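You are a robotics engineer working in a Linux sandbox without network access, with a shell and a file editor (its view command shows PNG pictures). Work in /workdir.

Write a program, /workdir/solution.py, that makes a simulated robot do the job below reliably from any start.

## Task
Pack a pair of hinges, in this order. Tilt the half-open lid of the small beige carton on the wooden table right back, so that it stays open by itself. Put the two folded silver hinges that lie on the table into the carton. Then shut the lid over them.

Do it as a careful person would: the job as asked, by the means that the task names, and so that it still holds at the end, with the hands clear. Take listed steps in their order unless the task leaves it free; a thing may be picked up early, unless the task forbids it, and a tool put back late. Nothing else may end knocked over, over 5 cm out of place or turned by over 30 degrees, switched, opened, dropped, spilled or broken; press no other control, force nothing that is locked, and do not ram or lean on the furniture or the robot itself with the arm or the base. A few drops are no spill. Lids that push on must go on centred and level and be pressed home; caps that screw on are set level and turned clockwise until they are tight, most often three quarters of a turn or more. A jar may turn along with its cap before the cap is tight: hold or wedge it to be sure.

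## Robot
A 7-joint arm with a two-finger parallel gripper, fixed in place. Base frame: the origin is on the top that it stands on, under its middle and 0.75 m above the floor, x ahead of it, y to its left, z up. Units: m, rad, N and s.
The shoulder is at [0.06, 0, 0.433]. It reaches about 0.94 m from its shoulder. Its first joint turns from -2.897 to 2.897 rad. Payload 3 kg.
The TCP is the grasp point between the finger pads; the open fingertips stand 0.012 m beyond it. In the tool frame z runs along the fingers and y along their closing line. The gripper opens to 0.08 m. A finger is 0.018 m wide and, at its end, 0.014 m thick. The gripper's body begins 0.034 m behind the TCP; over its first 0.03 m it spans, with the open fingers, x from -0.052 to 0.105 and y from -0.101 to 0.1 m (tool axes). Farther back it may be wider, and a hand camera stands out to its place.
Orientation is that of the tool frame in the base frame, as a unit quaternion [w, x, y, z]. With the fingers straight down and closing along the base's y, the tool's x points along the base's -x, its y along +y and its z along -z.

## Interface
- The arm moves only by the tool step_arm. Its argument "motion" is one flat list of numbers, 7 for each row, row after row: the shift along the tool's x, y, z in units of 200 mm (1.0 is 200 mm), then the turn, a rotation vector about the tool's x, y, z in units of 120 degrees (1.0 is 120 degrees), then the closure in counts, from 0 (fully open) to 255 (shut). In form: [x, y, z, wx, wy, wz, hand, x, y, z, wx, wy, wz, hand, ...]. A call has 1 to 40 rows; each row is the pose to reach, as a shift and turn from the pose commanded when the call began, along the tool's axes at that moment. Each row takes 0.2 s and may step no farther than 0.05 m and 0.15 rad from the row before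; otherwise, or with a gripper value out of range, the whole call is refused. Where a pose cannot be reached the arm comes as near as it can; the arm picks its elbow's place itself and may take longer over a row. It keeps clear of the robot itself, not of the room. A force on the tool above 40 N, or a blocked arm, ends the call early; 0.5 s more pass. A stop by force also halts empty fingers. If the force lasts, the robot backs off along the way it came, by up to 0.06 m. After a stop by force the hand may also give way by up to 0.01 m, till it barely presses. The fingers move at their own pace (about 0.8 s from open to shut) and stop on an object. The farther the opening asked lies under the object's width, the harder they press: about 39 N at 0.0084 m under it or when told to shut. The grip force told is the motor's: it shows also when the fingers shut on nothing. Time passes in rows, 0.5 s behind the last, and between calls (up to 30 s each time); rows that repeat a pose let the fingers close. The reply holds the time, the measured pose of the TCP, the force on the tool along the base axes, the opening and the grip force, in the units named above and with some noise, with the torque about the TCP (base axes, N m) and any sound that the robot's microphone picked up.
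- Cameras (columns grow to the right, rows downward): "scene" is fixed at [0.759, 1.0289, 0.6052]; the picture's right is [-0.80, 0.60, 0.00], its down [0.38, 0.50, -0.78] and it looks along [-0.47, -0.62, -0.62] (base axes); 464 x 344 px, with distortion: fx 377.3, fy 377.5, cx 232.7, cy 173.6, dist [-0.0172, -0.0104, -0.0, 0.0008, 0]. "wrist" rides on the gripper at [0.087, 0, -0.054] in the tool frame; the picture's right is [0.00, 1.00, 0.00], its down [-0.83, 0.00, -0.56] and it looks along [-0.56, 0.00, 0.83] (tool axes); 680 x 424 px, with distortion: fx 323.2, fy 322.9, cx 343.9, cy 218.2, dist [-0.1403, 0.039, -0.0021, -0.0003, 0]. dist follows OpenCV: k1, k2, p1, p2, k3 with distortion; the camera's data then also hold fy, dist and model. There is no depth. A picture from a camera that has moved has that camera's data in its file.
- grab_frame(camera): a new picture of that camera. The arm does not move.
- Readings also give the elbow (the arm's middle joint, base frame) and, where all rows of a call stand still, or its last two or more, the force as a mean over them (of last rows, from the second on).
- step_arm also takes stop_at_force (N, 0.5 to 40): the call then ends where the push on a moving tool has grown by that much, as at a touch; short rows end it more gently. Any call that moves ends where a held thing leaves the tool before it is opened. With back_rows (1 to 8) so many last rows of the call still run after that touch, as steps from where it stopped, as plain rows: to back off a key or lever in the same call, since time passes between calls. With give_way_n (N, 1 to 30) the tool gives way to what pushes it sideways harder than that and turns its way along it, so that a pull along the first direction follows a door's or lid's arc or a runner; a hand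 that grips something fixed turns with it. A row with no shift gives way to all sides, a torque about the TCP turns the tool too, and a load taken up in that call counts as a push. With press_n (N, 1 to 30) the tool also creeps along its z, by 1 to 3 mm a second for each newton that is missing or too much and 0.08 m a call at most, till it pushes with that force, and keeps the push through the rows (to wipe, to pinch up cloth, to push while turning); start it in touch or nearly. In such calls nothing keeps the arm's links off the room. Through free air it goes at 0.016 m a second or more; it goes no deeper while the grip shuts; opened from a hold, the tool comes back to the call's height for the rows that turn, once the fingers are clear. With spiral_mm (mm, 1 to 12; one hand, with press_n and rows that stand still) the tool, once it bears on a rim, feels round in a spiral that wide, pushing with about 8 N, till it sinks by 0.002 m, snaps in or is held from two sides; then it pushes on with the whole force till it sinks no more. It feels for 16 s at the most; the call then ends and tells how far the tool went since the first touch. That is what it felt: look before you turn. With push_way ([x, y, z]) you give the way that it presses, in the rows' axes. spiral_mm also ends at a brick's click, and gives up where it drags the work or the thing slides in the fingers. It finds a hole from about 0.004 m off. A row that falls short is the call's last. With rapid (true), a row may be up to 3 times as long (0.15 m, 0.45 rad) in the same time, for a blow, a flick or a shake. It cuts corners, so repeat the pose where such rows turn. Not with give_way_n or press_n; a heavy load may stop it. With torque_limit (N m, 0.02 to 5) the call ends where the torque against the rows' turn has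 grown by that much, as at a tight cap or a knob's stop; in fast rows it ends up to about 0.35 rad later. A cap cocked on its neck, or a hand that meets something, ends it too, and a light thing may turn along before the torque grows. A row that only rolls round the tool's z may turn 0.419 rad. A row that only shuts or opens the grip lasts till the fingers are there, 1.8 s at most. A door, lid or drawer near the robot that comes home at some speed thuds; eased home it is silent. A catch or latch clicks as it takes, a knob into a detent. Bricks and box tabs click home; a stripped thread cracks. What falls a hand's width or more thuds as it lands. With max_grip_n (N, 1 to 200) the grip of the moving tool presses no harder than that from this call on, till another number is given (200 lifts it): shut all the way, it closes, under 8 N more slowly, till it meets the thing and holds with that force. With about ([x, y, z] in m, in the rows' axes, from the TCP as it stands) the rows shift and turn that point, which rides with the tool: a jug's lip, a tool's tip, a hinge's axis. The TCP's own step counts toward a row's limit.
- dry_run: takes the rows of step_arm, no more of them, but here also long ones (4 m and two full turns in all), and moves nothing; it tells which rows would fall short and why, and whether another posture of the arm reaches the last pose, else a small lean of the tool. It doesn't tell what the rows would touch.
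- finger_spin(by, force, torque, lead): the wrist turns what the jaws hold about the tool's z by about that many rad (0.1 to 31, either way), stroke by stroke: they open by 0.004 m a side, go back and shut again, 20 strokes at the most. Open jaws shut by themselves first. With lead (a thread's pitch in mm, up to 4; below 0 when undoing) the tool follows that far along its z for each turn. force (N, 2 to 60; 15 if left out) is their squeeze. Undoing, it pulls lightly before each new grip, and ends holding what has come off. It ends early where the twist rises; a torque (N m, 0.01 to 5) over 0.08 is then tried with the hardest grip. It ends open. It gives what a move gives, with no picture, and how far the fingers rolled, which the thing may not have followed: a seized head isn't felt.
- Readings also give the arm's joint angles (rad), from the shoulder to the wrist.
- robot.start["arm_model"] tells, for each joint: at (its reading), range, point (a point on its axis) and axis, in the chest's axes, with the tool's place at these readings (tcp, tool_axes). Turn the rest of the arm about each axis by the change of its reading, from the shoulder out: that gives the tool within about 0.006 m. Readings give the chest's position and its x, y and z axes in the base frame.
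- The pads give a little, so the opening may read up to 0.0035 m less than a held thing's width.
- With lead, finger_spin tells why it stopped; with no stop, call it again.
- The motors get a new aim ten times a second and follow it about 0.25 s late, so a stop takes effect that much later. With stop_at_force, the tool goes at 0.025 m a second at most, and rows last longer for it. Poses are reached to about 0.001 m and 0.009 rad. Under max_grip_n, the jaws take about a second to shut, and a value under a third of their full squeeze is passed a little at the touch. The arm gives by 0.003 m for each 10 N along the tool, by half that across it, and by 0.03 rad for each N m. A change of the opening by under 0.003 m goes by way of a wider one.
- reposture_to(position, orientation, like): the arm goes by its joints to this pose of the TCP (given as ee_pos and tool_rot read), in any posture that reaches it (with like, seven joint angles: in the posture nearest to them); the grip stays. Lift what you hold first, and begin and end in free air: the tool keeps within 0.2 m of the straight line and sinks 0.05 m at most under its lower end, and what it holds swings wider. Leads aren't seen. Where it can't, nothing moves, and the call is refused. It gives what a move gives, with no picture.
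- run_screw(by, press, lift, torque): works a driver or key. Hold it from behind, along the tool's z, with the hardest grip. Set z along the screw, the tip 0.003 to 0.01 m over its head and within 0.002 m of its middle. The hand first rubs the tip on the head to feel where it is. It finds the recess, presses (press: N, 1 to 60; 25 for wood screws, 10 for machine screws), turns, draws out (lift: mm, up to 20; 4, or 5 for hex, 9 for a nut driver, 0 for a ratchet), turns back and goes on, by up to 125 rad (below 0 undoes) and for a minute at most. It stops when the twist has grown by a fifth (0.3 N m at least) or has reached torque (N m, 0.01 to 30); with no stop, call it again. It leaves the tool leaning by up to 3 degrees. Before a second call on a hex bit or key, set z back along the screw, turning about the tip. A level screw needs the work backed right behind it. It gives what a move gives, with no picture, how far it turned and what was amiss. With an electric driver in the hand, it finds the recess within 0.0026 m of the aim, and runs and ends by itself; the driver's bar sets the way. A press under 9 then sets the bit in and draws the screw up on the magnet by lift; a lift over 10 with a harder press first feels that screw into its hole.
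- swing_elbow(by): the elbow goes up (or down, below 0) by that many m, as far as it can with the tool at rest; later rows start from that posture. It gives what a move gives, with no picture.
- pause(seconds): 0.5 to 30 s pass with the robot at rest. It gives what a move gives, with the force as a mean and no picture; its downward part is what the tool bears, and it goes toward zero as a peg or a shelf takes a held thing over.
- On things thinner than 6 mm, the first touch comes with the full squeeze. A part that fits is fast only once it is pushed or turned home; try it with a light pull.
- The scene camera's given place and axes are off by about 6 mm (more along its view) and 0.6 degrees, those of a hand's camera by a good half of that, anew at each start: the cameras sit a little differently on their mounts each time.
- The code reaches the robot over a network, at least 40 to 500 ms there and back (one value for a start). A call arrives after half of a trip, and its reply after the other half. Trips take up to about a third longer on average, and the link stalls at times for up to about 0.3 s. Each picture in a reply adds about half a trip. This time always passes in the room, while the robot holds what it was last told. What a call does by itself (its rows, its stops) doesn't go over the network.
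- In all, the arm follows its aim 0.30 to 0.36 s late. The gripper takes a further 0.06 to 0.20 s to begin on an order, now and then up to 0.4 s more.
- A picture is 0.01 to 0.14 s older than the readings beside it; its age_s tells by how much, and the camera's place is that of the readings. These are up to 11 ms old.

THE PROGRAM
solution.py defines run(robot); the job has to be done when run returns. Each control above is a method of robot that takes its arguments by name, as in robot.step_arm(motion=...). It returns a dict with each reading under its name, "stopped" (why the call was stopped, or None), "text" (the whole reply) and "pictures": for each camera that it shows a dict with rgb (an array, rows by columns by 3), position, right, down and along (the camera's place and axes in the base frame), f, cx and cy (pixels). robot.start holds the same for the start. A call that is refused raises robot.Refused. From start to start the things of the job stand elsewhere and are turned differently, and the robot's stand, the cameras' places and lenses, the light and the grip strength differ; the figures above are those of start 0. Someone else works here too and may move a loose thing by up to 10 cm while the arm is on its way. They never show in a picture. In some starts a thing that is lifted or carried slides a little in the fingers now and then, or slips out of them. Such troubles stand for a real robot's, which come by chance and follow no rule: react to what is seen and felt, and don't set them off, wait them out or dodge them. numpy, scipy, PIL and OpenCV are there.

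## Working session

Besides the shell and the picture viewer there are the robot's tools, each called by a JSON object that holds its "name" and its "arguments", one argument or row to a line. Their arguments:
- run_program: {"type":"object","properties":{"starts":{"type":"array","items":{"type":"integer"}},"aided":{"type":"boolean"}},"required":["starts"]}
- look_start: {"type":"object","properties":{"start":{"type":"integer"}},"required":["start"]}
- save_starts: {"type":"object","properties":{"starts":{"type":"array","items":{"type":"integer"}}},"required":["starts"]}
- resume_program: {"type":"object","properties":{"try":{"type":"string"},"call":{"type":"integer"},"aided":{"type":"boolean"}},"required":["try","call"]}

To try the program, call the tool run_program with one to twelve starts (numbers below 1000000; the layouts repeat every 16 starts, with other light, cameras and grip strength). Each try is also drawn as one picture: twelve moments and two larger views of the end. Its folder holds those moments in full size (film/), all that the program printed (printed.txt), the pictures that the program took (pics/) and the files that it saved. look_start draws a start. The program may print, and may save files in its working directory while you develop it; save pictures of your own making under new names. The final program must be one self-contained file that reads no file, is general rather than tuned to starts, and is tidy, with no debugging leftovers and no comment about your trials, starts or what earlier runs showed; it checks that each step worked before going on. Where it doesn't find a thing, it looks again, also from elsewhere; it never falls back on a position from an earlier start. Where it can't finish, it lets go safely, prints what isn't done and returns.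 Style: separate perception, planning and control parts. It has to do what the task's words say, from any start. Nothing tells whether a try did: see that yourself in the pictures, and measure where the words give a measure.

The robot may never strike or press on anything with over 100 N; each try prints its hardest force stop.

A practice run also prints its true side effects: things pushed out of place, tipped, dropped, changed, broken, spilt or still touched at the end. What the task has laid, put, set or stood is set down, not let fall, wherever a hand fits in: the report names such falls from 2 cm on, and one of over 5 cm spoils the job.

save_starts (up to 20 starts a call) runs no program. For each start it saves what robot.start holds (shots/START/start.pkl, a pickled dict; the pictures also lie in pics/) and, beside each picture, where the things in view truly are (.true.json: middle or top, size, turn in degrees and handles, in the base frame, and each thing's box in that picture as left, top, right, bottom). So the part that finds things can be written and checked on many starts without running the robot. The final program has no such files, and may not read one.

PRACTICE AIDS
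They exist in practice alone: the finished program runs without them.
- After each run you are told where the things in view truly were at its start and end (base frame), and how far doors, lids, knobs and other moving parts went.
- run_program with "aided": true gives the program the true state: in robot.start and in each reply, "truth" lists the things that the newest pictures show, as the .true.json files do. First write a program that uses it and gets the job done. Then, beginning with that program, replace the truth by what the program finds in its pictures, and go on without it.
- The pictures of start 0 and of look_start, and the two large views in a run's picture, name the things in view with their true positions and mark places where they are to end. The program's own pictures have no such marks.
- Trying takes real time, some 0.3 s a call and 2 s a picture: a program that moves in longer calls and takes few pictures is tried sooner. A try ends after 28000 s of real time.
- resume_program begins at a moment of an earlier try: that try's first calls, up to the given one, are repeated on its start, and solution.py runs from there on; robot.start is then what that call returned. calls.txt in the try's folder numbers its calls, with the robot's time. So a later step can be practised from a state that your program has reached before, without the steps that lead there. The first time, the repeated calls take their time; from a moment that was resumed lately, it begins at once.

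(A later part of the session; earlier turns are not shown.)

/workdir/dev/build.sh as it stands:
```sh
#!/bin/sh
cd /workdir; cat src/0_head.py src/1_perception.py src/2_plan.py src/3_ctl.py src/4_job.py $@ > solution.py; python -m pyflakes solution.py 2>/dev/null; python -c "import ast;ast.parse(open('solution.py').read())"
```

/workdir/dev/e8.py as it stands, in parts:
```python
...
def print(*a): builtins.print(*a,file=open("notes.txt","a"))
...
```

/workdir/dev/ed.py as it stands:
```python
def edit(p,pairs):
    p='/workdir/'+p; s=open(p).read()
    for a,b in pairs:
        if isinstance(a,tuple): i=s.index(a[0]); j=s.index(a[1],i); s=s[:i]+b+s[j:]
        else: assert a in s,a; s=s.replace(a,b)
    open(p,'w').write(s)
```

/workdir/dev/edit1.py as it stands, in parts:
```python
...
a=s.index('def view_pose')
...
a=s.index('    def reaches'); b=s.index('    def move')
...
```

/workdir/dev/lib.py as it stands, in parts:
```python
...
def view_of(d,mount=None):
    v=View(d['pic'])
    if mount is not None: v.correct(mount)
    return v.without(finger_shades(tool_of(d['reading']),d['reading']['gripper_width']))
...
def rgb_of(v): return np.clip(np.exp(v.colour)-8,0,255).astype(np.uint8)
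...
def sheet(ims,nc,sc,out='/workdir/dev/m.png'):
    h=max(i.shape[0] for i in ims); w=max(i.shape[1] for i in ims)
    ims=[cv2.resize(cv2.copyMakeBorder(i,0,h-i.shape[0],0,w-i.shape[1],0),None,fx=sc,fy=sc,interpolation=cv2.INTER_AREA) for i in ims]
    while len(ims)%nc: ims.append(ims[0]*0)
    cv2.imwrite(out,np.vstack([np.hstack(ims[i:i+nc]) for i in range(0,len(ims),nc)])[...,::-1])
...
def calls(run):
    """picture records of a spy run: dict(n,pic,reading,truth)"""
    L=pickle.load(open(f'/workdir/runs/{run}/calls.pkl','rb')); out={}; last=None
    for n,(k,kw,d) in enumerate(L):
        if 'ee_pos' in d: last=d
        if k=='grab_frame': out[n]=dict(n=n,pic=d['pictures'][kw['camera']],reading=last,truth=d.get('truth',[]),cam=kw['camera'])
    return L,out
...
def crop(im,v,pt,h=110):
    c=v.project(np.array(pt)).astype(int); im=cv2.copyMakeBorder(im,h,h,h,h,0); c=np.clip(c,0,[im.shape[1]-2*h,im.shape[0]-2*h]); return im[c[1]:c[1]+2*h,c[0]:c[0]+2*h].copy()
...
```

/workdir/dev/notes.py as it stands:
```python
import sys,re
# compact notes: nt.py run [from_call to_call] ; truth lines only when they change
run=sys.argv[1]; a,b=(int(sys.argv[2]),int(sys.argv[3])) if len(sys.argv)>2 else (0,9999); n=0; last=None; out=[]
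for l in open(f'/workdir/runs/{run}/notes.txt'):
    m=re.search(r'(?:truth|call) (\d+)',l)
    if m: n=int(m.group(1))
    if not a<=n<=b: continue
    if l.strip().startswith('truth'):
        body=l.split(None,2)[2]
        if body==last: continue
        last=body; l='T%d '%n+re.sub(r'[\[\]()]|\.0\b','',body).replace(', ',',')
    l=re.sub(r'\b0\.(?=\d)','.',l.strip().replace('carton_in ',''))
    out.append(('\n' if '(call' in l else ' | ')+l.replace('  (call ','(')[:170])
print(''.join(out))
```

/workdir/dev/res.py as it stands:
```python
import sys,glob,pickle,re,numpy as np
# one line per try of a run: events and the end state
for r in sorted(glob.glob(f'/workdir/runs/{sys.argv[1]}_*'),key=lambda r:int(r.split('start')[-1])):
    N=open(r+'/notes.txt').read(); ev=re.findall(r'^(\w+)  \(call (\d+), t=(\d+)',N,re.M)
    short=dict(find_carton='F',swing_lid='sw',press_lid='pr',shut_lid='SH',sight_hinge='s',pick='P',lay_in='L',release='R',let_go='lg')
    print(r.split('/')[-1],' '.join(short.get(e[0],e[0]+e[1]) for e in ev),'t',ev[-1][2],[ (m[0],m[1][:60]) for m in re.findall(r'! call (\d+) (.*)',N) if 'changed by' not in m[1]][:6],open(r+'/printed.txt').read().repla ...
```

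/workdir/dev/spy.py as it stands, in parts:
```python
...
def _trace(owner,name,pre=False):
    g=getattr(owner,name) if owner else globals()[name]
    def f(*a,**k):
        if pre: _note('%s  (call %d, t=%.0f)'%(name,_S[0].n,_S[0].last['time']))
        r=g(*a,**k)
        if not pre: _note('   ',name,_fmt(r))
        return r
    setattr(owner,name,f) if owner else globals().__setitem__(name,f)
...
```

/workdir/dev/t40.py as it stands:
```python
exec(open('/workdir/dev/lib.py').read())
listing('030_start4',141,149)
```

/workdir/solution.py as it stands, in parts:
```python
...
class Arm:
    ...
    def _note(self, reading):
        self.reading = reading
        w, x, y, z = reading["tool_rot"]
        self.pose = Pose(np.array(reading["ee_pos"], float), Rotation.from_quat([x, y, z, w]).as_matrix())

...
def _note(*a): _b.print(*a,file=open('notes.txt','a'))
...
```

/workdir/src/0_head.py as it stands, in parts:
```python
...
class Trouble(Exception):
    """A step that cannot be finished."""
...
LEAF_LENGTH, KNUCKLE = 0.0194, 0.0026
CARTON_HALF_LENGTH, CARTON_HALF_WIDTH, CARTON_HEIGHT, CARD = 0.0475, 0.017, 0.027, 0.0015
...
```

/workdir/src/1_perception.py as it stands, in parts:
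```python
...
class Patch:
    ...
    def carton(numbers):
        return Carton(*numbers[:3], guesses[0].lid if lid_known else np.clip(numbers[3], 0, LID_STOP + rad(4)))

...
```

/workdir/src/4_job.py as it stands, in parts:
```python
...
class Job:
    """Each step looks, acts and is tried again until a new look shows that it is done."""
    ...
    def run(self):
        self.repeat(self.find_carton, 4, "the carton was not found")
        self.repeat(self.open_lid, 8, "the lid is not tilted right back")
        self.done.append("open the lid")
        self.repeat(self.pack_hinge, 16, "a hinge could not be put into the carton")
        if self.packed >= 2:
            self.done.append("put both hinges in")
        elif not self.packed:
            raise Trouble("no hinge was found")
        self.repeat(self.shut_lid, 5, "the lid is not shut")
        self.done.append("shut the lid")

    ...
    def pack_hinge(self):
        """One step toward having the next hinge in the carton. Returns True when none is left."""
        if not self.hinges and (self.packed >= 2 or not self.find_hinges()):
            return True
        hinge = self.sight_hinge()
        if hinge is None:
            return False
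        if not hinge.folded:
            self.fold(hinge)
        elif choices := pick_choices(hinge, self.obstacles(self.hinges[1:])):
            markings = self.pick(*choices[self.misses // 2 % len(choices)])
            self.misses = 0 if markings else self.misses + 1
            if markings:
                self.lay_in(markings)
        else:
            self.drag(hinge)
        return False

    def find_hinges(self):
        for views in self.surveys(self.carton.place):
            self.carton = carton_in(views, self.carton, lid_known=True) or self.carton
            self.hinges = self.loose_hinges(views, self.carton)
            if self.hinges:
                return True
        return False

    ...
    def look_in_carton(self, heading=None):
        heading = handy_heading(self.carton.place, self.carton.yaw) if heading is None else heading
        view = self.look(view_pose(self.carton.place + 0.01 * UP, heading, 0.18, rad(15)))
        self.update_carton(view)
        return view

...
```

```bash
cd /workdir && python dev/res.py 032 | cut -c1-170; cat > dev/verify.py <<'E'
exec(open('/workdir/dev/lib.py').read())
import re
ims=[]
for r in sorted(glob.glob(f'/workdir/runs/{sys.argv[1]}_*'),key=lambda r:int(r.split('start')[-1])):
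    run=r.split('/')[-1]; L,P=calls(run); N=open(r+'/notes.txt').read()
    rel=[int(x) for x in re.findall(r'^release  \(call (\d+)',N,re.M)]
    c=np.array([*map(float,re.findall(r'carton_in C\(([-\d.]+),([-\d.]+)',N)[-1]),0.02])
    ns=[min(n for n in P if n>k) for k in rel[-2:]]+[max(P)]
    row=[]
    for n in ns:
        v=view_of(P[n]); im=crop(rgb_of(v),v,c,105); cv2.putText(im,f'{run[9:]} #{n}',(2,12),0,0.45,(0,255,0)); row.append(im)
    while len(row)<3: row.insert(0,row[0]*0)
    ims.append(np.hstack(row))
sheet(ims,2,1)
E
python dev/verify.py 032; python dev/notes.py 032_start119 | sed -n '/lay_in/,$p' | cut -c1-400 | head -9
```

```text
032_start112 F sw pr s P L R s P L R SH SH lg t 200 [] OK 
032_start113 F sw pr s P L R s P L R SH SH lg t 210 [('81', 'reposture_to [0.476, 0.234, 0.213, 2.574, -0.154, 0.34, -0.9')] OK 
032_start114 F sw pr s P L R s P L R SH SH lg t 193 [] OK 
032_start115 F sw pr s P L R s P L R SH SH lg t 213 [] OK 
032_start116 F sw pr s P L R s P L R SH SH lg t 208 [('79', 'reposture_to [0.532, 0.326, 0.166, 2.409, -0.117, 0.417, -0.')] OK 
032_start117 F sw pr s drag38 s P L R s P L R SH SH lg t 249 [] OK 
032_start118 F sw pr s P L R s P L R SH SH lg t 191 [] OK 
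032_start119 F sw pr s P L lg s feel_in_carton53 s P L R SH SH lg t 244 [('49', 'stopped in row 9: the held thing left the tool; the commande')] Trying again: the hinge l
032_start120 F sw pr s P L R s P L R SH SH lg t 244 [] OK 
032_start121 F sw pr s drag38 s P L R s P L R SH SH lg t 271 [] OK 
032_start122 F sw pr s P L R s P L R SH SH lg t 199 [] OK 
032_start123 F sw pr s P L R s P L R SH SH lg t 187 [] OK 
lay_in(45, t=117) | follow [P(.0256,-.0002,.0213 p17) .768] | C(.4237,.3546,45.2,lid 150.0) | ! call 49 stopped in row 9: the held thing left the tool; the commanded pose is  [-.8, -.4, .0] | touch_down .00276
let_go(50, t=131)
sight_hinge(51, t=133) | C(.4239,.3532,45.8,lid 150.0)
feel_in_carton(53, t=136) | C(.4237,.3538,45.8,lid 150.0) | steel_on [.00131 2.66e-05] | ! call 58 stopped in row 15: the force on the tool changed by as much as was ask [-.3, -.1, 2.7] | touch_down .00382
sight_hinge(59, t=153) | C(.4238,.3539,46.2,lid 150.0) | inspect H(.3636,.3913,121.9)
pick(67, t=169) | touch_down .000661 | skim_table True
lay_in(76, t=184) | follow [P(.0279,-.0007,.0120 p3) .781] | C(.4236,.3547,45.1,lid 150.0) | touch_down 1.47e-06 | follow [P(.0268,-.0002,.0132 p6) .472] | C(.4237,.3541,45.5,lid 150.0)
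release(81, t=196) | C(.4239,.3541,45.8,lid 150.0) | steel_on [.00166 0]
shut_lid(85, t=205) | C(.4241,.3543,46.0,lid 152.1) | C(.4242,.3535,46.1,lid 150.0) | ! call 96 stopped in row 3: the force on the tool changed by as much as was aske [.5, .8, .6] | touch_down .00255
```

View /workdir/dev/m.png

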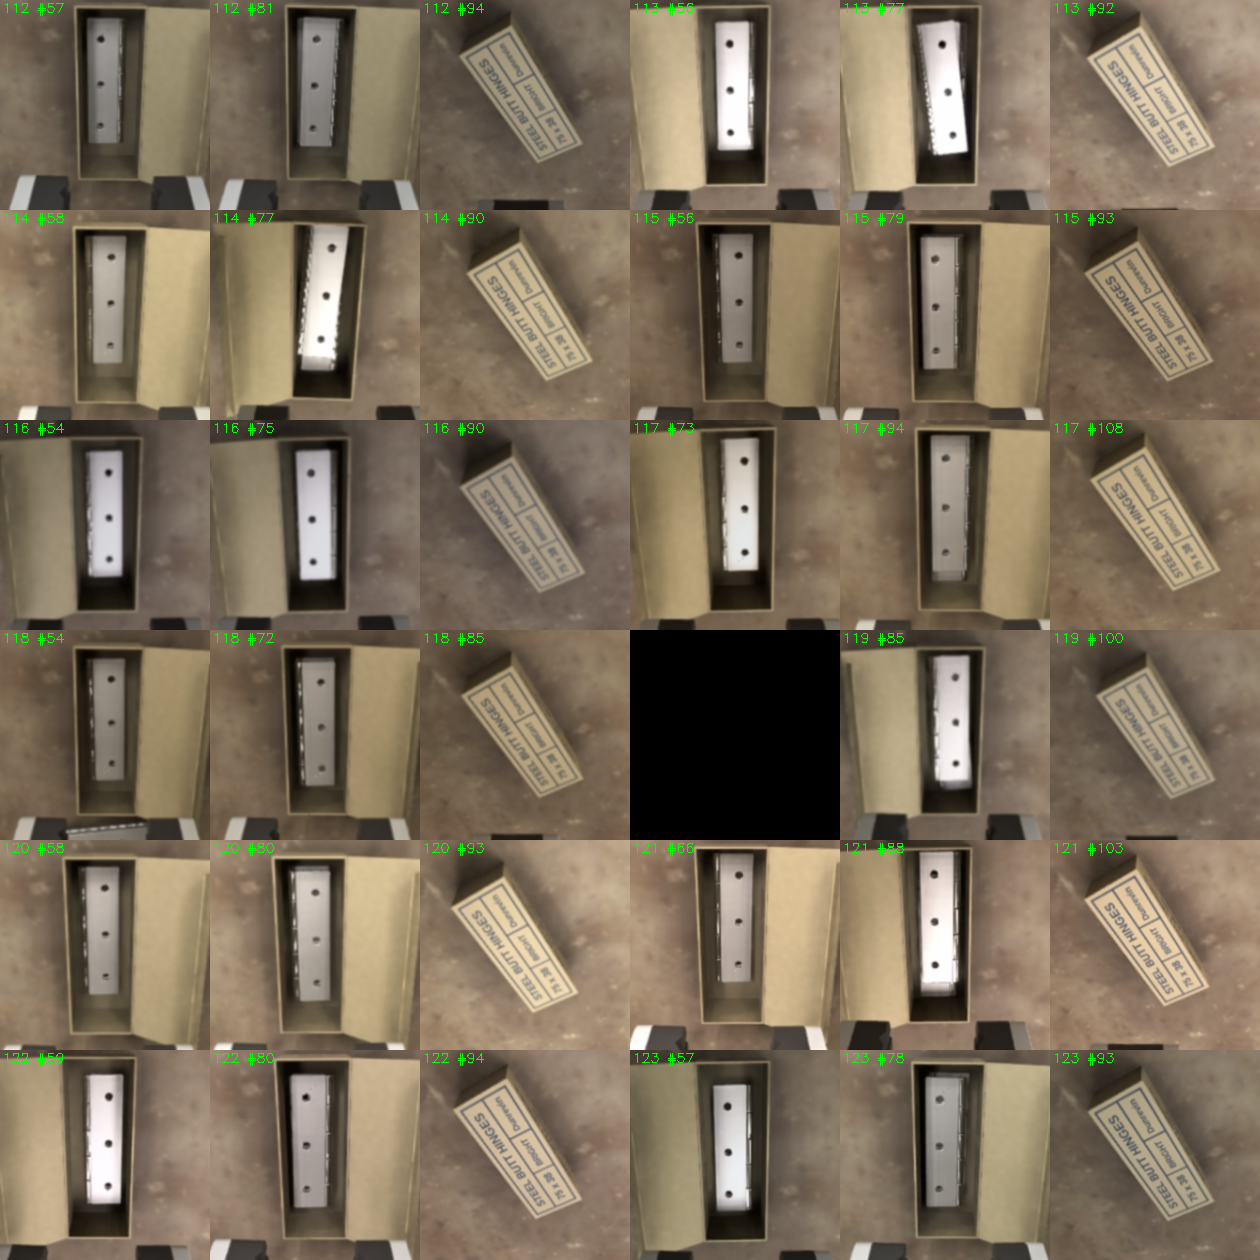

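```bash
cd /workdir && dev/build.sh && python - <<'E'
import ast,re,collections
s=open('solution.py').read(); t=ast.parse(s)
names=[]
for n in ast.walk(t):
    if isinstance(n,(ast.FunctionDef,ast.ClassDef)): names.append(n.name)
for n in t.body:
    if isinstance(n,ast.Assign): names+=[x.id for x in ast.walk(n.targets[0]) if isinstance(x,ast.Name)]
    if isinstance(n,(ast.Import,ast.ImportFrom)): names+=[a.asname or a.name for a in n.names]
print('unused',[n for n in names if len(re.findall(r'\b'+n+r'\b',s))<2])
attrs=set(re.findall(r'self\.(\w+)',s)); print('attrs',[a for a in attrs if len(re.findall(r'\.'+a+r'\b',s))<2 and a not in names])
print(len(s.splitlines()),max(map(len,s.splitlines())))
print([l for l in s.splitlines() if re.search(r'\b(trial|truth|debug|TODO|open\(|pickle)',l)]); print([l.strip() for l in s.splitlines() if '#' in l and '====' not in l])
E
sed -n '/^class Job/,$p' solution.py | sed -n '40,75p;250,290p;370,412p'
```

```text
unused []
attrs []
1546 120
[]
['# Shapes', '# Perception', '# Planning', '# Control', '# The job', '# Looking', '# The lid', '# The hinges']
        """Put a held hinge back, free the fingers and rise."""
        arm, place, self.picked_at = self.arm, self.picked_at, None
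        with suppress(Interrupted):
            if place is not None and self.holds_hinge():
                arm.go(hover_over(place, 0.04))
                arm.touch_down(place, 5, guarded=0.035)
            elif place is not None:
                self.note_fall(arm.pose.outer([0.03, 0, 0]), bearing(arm.pose.axes[:, 0]))
        with suppress(Interrupted):
            if arm.opening > 0.002:
                arm.grip(min(arm.opening + 0.012, MAX_OPENING))
            arm.move([hover_over(arm.pose, max(0.02, TRAVEL_HEIGHT - arm.pose.place[2]))], step=0.015, max_grip_n=200)

    # Looking

    def look(self, pose=None, height=TRAVEL_HEIGHT):
        if pose is not None:
            with suppress(FellShort):
                self.arm.unwind()
                self.arm.go(pose, height)
        view = View(self.arm.picture("wrist"))
        if self.mount is not None:
            view.correct(self.mount)
        return view.without(finger_shades(self.arm.pose, self.arm.opening))

    def search_places(self, near):
        """Where to look: the given place, what the scene camera hints at, then all round its middle."""
        if near is not None:
            yield near
        scene = View(self.arm.picture("scene"))
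        middle = scene.on_table(scene.middle[None])[0]
        hinges = [hinge.place for hinge in hinges_in(scene, least=0.78)]
        hinges = [place for place in hinges if gap(place, middle) < WORKPLACE_RADIUS][:2]
        cartons = [np.array([x, y, 0.0]) for x, y, _ in carton_spots(scene) if gap((x, y), middle) < WORKPLACE_RADIUS]
        focus = np.mean(hinges, 0) if hinges and near is None else middle
        places = [focus] + hinges + sorted(cartons, key=lambda place: gap(place, focus))[:2]
        return hinge if agreement > 0.6 else None

    def look_in_carton(self, heading=None):
        heading = handy_heading(self.carton.place, self.carton.yaw) if heading is None else heading
        view = self.look(view_pose(self.carton.place + 0.01 * UP, heading, 0.18, rad(15)))
        self.update_carton(view)
        return view

    def feel_in_carton(self):
        """Feel whether a lost hinge fell into the carton, and push it in if it is propped on the rim."""
        if steel_on(self.look_in_carton(), self.carton)[0] < 2e-4:
            return
        height = self.fill_height()
        if height > self.stack + 2 * KNUCKLE + 0.004:
            for outside, inside in rim_sweeps(self.carton):
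                self.arm.go(hover_over(outside, 0.03))
                with suppress(Interrupted):
                    self.arm.move([outside, inside], step=0.005, stop_at_force=3)
            self.look_in_carton()
            height = self.fill_height()
        if height > CARTON_HEIGHT:
            raise Trouble("a hinge is stuck on the carton's rim")
        if height > self.stack + 0.0025 or not self.packed:
            self.packed, self.stack = self.packed + 1, height

    def fill_height(self):
        """How high the carton is filled; the touch also presses spread leaves down."""
        pose = probe_pose(self.carton, self.stack + 0.001)
        self.arm.set_fingers(0.0)
        self.arm.go(hover_over(pose, 0.05))
        left = self.arm.touch_down(pose, 8, guarded=0.042 - self.stack)
        self.arm.move([hover_over(pose, 0.05)], step=0.01)
        return self.stack + 0.001 + left

    def fold(self, hinge):
        arm = self.arm
        if hinge.roof or hinge.gape > rad(160):
            pose = squeeze_pose(hinge)
            arm.set_fingers(0.055)
            arm.go(hover_over(pose, 0.04))
            arm.touch_down(pose, 5, guarded=0.03)
            held = self.check_carry(markings)
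            pose = best_placing(self.carton, held, floor, arm.pose, arm.wrist_flipped)
            if pose is None:
                break
            if gap(arm.pose.place, lined_up(self.carton, held, pose, 0, WAITING_DISTANCE).place) > 0.015:
                continue
            arm.move(hop_path(arm.pose, self.carton, held, pose), step=0.02)
            if arm.touch_down(pose, 4, guarded=0.06) < 0.007:
                toe = arm.pose.carrying(self.check_carry(markings)).outer([HINGE_HALF[0], 0, 0])
                if np.all(np.abs(self.carton.frame.inner(toe)) < [0.047, 0.0055, 0.022]):
                    return self.release(pose)
            arm.move([hover_over(arm.pose, 0.04)], step=0.012)
        raise Interrupted("the hinge could not be brought into the carton")

    def release(self, pose):
        """Let the hinge's heel down and see that all of it lies inside."""
        self.arm.grip(RELEASE_OPENING)
        self.picked_at, self.packed = None, self.packed + 1
        self.arm.move([hover_over(pose, 0.04)], step=0.015)
        view = self.look_in_carton(bearing(pose.axes[:, 0]))
        others = [box.grown(0.004) for hinge in self.hinges for box in hinge.boxes()]
        inside, outside = steel_on(view.without(others), self.carton)
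        beside = [hinge for hinge in hinges_in(view, self.carton.place)
                  if 0 < self.carton.body_box().distance(hinge.frame.place) < 0.08
                  and all(gap(hinge.place, other.place) > 0.02 for other in self.hinges)]
        if inside > 4e-4 and outside < 6e-5 and not beside:
            self.stack += 2 * KNUCKLE
        else:
            self.packed -= 1
            self.note_fall((beside[0] if beside else self.carton).place, self.carton.yaw)


def run(robot):
    job = Job(robot)
    try:
        job.run()
    except (Trouble, robot.Refused) as reason:
        print(f"Stopped: {reason}.")
    with suppress(Interrupted, robot.Refused):
        job.let_go()
        job.arm.move([hover_over(job.arm.pose, 0.08)])
    left = [step for step in ("open the lid", "put both hinges in", "shut the lid") if step not in job.done]
    print("Not done: " + ", ".join(left) + "." if left else "Both hinges are in the carton and its lid is shut.")
```

```bash
cd /workdir && cat > dev/e11.py <<'E'
exec(open('dev/ed.py').read())
edit('src/4_job.py',[('''        if self.packed >= 2:
            self.done.append("put both hinges in")
        elif not self.packed:
            raise Trouble("no hinge was found")
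''','''        self.done.append("put both hinges in")
'''),
('''Returns True when none is left."""
        if not self.hinges and (self.packed >= 2 or not self.find_hinges()):
            return True
''','''Returns True when both are in."""
        if not self.hinges and self.packed >= 2:
            return True
        if not self.hinges and not self.find_hinges():
            return self.feel_both()
'''),
('''    def fill_height(self):''','''    def feel_both(self):
        """No hinge is left on the table, but one may have dropped into the carton unseen."""
        self.stack = CARD
        self.look_in_carton()
        if self.fill_height() < CARD + 3 * KNUCKLE:
            raise Trouble("a hinge was not found")
        return True

    def fill_height(self):''')])
E
python dev/e11.py; cat > dev/miss.py <<'E'


_rel=Job.release
_MS=dict(n=0)
def _release(self,pose):
    _rel(self,pose); _MS['n']+=1
    odd=self.carton.x>0.5
    if odd and _MS['n']==2: self.packed=1
    if not odd and _MS['n']==1:
        self.hinges=[]; Job.loose_hinges=lambda *a: []
Job.release=_release
_trace(Job,'fill_height')
E
dev/build.sh dev/spy.py dev/miss.py
```

```text
(no output)
```

{"name": "run_program", "arguments": {
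  "starts": [12,10,9,7],
  "aided": true
}}

```text
start 12: the program ran to its end; ended at 327 s after 136 calls; force stops 0; side effects: none; picture: runs/033_start12/film.png
truly, at the start (base frame, m): carton lid middle [0.55, -0.059, 0.045], turned to 65.0 degrees (shut 0.0, open 150.0); butt hinge middle [0.742, -0.14, 0.003], turned 163.0 degrees; hinge carton top [0.55, -0.05, 0.001], turned 180.0 degrees; butt hinge middle [0.3, 0.01, 0.003], turned 134.0 degrees; twin electrodes middle [0.4, -0.393, 0.135], slid to -0.0 (shut 0.0, open 0.031); bench welder main switch middle [0.233, -0.444, 0.106], turned to 0.0 degrees (shut 0.0, open 90.0); bench welder heat dial middle [0.165, -0.444, 0.106], turned to 0.0 degrees (shut -50.0, open 50.0); welding shuttle middle [0.36, -0.357, 0.028], slid to 0.0 (shut 0.0, open 0.105); bench welder counter reset button middle [0.097, -0.446, 0.107], slid to -0.0 (shut 0.0, open 0.003); steel flap blank middle [0.125, -0.325, 0.001], turned -159.0 degrees; steel flap blank middle [0.026, -0.292, 0.001], turned 167.0 degrees; hinge leaf middle [0.301, 0.009, 0.005], turned to 180.0 degrees (shut 180.0, open 0.0); hinge carton middle [0.55, -0.05, 0.014], turned 180.0 degrees; steel flap blank middle [-0.08, -0.312, 0.001], turned -142.0 degrees
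truly, at the end (base frame, m): carton lid middle [0.55, -0.041, 0.027], turned to -0.0 degrees (shut 0.0, open 150.0); hinge carton top [0.55, -0.044, 0.001], turned -180.0 degrees; hinge carton middle [0.55, -0.044, 0.014], turned -180.0 degrees; welding shuttle middle [0.36, -0.357, 0.028], slid to 0.0 (shut 0.0, open 0.105)
truly, parts that move: carton lid turns from 0 (shut) to 150 (open) degrees: 65 at the start, -0 to 150 on the way, -0 at the end; twin electrodes slides from 0 (shut) to 31 (open) mm: -0 at the start, -0 to -0 on the way, -0 at the end; bench welder main switch turns from 0 (shut) to 90 (open) degrees: 0 at the start, 0 to 0 on the way, 0 at the end; bench welder heat dial turns from -50 (shut) to 50 (open) degrees: 0 at the start, 0 to 0 on the way, 0 at the end; welding shuttle slides from 0 (shut) to 105 (open) mm: 0 at the start, 0 to 0 on the way, 0 at the end; bench welder counter reset button slides from 0 (shut) to 3 (open) mm: -0 at the start, -0 to -0 on the way, -0 at the end; hinge leaf turns from 180 (shut) to 0 (open) degrees: 180 at the start, 179.9 to 180 on the way, 180 at the end; hinge leaf turns from 180 (shut) to 0 (open) degrees: 180 at the start, 180 to 180 on the way, 180 at the end
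Both hinges are in the carton and its lid is shut.

start 10: the program ran to its end; ended at 228 s after 99 calls; force stops 0; side effects: none; picture: runs/033_start10/film.png
truly, at the start (base frame, m): carton lid middle [0.395, 0.312, 0.045], turned to 65.0 degrees (shut 0.0, open 150.0); butt hinge middle [0.3, 0.428, 0.003], turned -57.0 degrees; hinge carton top [0.389, 0.318, 0.001], turned -135.0 degrees; butt hinge middle [0.28, 0.264, 0.003], turned 37.0 degrees; hinge leaf middle [0.299, 0.43, 0.005], turned to 180.0 degrees (shut 180.0, open 0.0); hinge leaf middle [0.278, 0.263, 0.005], turned to 180.0 degrees (shut 180.0, open 0.0); hinge carton middle [0.389, 0.318, 0.014], turned -135.0 degrees
truly, at the end (base frame, m): carton lid middle [0.41, 0.299, 0.037], turned to 150.0 degrees (shut 0.0, open 150.0); butt hinge middle [0.389, 0.324, 0.004], turned -45.0 degrees; hinge carton top [0.386, 0.323, 0.001], turned -135.0 degrees; butt hinge middle [0.28, 0.264, 0.003], turned 37.0 degrees; hinge carton middle [0.386, 0.323, 0.014], turned -135.0 degrees; hinge leaf middle [0.388, 0.326, 0.006], turned to 180.0 degrees (shut 180.0, open 0.0); hinge leaf middle [0.278, 0.263, 0.005], turned to 180.0 degrees (shut 180.0, open 0.0); twin electrodes middle [0.525, -0.03, 0.135], slid to -0.0 (shut 0.0, open 0.031); welding shuttle middle [0.472, -0.033, 0.028], slid to 0.0 (shut 0.0, open 0.105)
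truly, parts that move: carton lid turns from 0 (shut) to 150 (open) degrees: 65 at the start, 65 to 150 on the way, 150 at the end; hinge leaf turns from 180 (shut) to 0 (open) degrees: 180 at the start, 180 to 180 on the way, 180 at the end; hinge leaf turns from 180 (shut) to 0 (open) degrees: 180 at the start, 180 to 180 on the way, 180 at the end; twin electrodes slides from 0 (shut) to 31 (open) mm: -0 at the start, -0 to -0 on the way, -0 at the end; welding shuttle slides from 0 (shut) to 105 (open) mm: 0 at the start, 0 to 0 on the way, 0 at the end; hinge leaf turns from 180 (shut) to 0 (open) degrees: 180 at the start, 180 to 180 on the way, 180 at the end; hinge leaf turns from 180 (shut) to 0 (open) degrees: 179.9 at the start, 179.9 to 179.9 on the way, 179.9 at the end; hinge leaf turns from 180 (shut) to 0 (open) degrees: 179.9 at the start, 179.9 to 179.9 on the way, 179.9 at the end
Stopped: a hinge was not found.
Not done: put both hinges in, shut the lid.

start 9: the program ran to its end; ended at 334 s after 156 calls; force stops 0; side effects: none; picture: runs/033_start9/film.png
truly, at the start (base frame, m): carton lid middle [0.572, 0.489, 0.045], turned to 65.0 degrees (shut 0.0, open 150.0); butt hinge middle [0.65, 0.57, 0.003], turned 72.0 degrees; hinge carton top [0.566, 0.495, 0.001], turned -135.0 degrees; butt hinge middle [0.224, 0.311, 0.003], turned 56.0 degrees; twin electrodes middle [0.702, 0.147, 0.135], slid to -0.0 (shut 0.0, open 0.031); bench welder main switch middle [0.62, -0.007, 0.106], turned to 0.0 degrees (shut 0.0, open 90.0); welding shuttle middle [0.649, 0.143, 0.028], slid to 0.0 (shut 0.0, open 0.105); bench welder heat dial middle [0.572, -0.056, 0.106], turned to 0.0 degrees (shut -50.0, open 50.0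); bench welder weld button middle [0.615, -0.106, 0.211], slid to -0.0 (shut 0.0, open 0.005); bench welder counter reset button middle [0.525, -0.105, 0.107], slid to -0.0 (shut 0.0, open 0.003); steel flap blank middle [0.46, 0.0, 0.001], turned -114.0 degrees; hinge carton middle [0.566, 0.495, 0.014], turned -135.0 degrees; hinge leaf middle [0.223, 0.309, 0.005], turned to 180.0 degrees (shut 180.0, open 0.0); steel flap blank middle [0.366, -0.047, 0.001], turned -148.0 degrees
truly, at the end (base frame, m): carton lid middle [0.544, 0.482, 0.027], turned to -0.0 degrees (shut 0.0, open 150.0); hinge carton top [0.546, 0.48, 0.001], turned -135.0 degrees; hinge carton middle [0.546, 0.48, 0.014], turned -135.0 degrees; welding shuttle middle [0.649, 0.143, 0.028], slid to 0.0 (shut 0.0, open 0.105)
truly, parts that move: carton lid turns from 0 (shut) to 150 (open) degrees: 65 at the start, -0 to 150 on the way, -0 at the end; twin electrodes slides from 0 (shut) to 31 (open) mm: -0 at the start, -0 to -0 on the way, -0 at the end; bench welder main switch turns from 0 (shut) to 90 (open) degrees: 0 at the start, 0 to 0 on the way, 0 at the end; welding shuttle slides from 0 (shut) to 105 (open) mm: 0 at the start, 0 to 0 on the way, 0 at the end; bench welder heat dial turns from -50 (shut) to 50 (open) degrees: 0 at the start, 0 to 0 on the way, 0 at the end; bench welder weld button slides from 0 (shut) to 5 (open) mm: -0 at the start, -0 to -0 on the way, -0 at the end; bench welder counter reset button slides from 0 (shut) to 3 (open) mm: -0 at the start, -0 to -0 on the way, -0 at the end; hinge leaf turns from 180 (shut) to 0 (open) degrees: 180 at the start, 178.9 to 180 on the way, 179.1 at the end
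Both hinges are in the carton and its lid is shut.

start 7: the program ran to its end; ended at 197 s after 89 calls; force stops 0; side effects: none; picture: runs/033_start7/film.png
truly, at the start (base frame, m): carton lid middle [0.431, 0.347, 0.045], turned to 65.0 degrees (shut 0.0, open 150.0); butt hinge middle [0.364, 0.392, 0.003], turned 32.0 degrees; hinge carton top [0.424, 0.354, 0.001], turned -135.0 degrees; butt hinge middle [0.191, 0.277, 0.003], turned 35.0 degrees; hinge leaf middle [0.363, 0.391, 0.005], turned to 180.0 degrees (shut 180.0, open 0.0); hinge leaf middle [0.19, 0.276, 0.005], turned to 180.0 degrees (shut 180.0, open 0.0); hinge carton middle [0.424, 0.354, 0.014], turned -135.0 degrees
truly, at the end (base frame, m): carton lid middle [0.446, 0.333, 0.037], turned to 150.0 degrees (shut 0.0, open 150.0); butt hinge middle [0.421, 0.356, 0.004], turned -45.0 degrees; hinge carton top [0.422, 0.357, 0.001], turned -134.0 degrees; butt hinge middle [0.191, 0.277, 0.003], turned 35.0 degrees; hinge carton middle [0.422, 0.357, 0.014], turned -134.0 degrees; hinge leaf middle [0.419, 0.358, 0.006], turned to 180.0 degrees (shut 180.0, open 0.0); hinge leaf middle [0.19, 0.276, 0.005], turned to 180.0 degrees (shut 180.0, open 0.0); twin electrodes middle [0.561, 0.005, 0.135], slid to -0.0 (shut 0.0, open 0.031); welding shuttle middle [0.507, 0.002, 0.028], slid to 0.0 (shut 0.0, open 0.105)
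truly, parts that move: carton lid turns from 0 (shut) to 150 (open) degrees: 65 at the start, 64.8 to 150 on the way, 150 at the end; hinge leaf turns from 180 (shut) to 0 (open) degrees: 180 at the start, 180 to 180 on the way, 180 at the end; hinge leaf turns from 180 (shut) to 0 (open) degrees: 180 at the start, 180 to 180 on the way, 180 at the end; twin electrodes slides from 0 (shut) to 31 (open) mm: -0 at the start, -0 to -0 on the way, -0 at the end; welding shuttle slides from 0 (shut) to 105 (open) mm: 0 at the start, 0 to 0 on the way, 0 at the end; hinge leaf turns from 180 (shut) to 0 (open) degrees: 180 at the start, 180 to 180 on the way, 180 at the end; hinge leaf turns from 180 (shut) to 0 (open) degrees: 180 at the start, 180 to 180 on the way, 180 at the end; hinge leaf turns from 180 (shut) to 0 (open) degrees: 179.9 at the start, 179.9 to 179.9 on the way, 179.9 at the end
Stopped: a hinge was not found.
Not done: put both hinges in, shut the lid.
```

```bash
cd /workdir && dev/build.sh && cp solution.py dev/final_candidate.py && grep -c "_Spy\|_note(\*\|pickle" solution.py; md5sum solution.py
```

```text
0
eaba7c2fde149aa5886baa7d513533f0  solution.py
```

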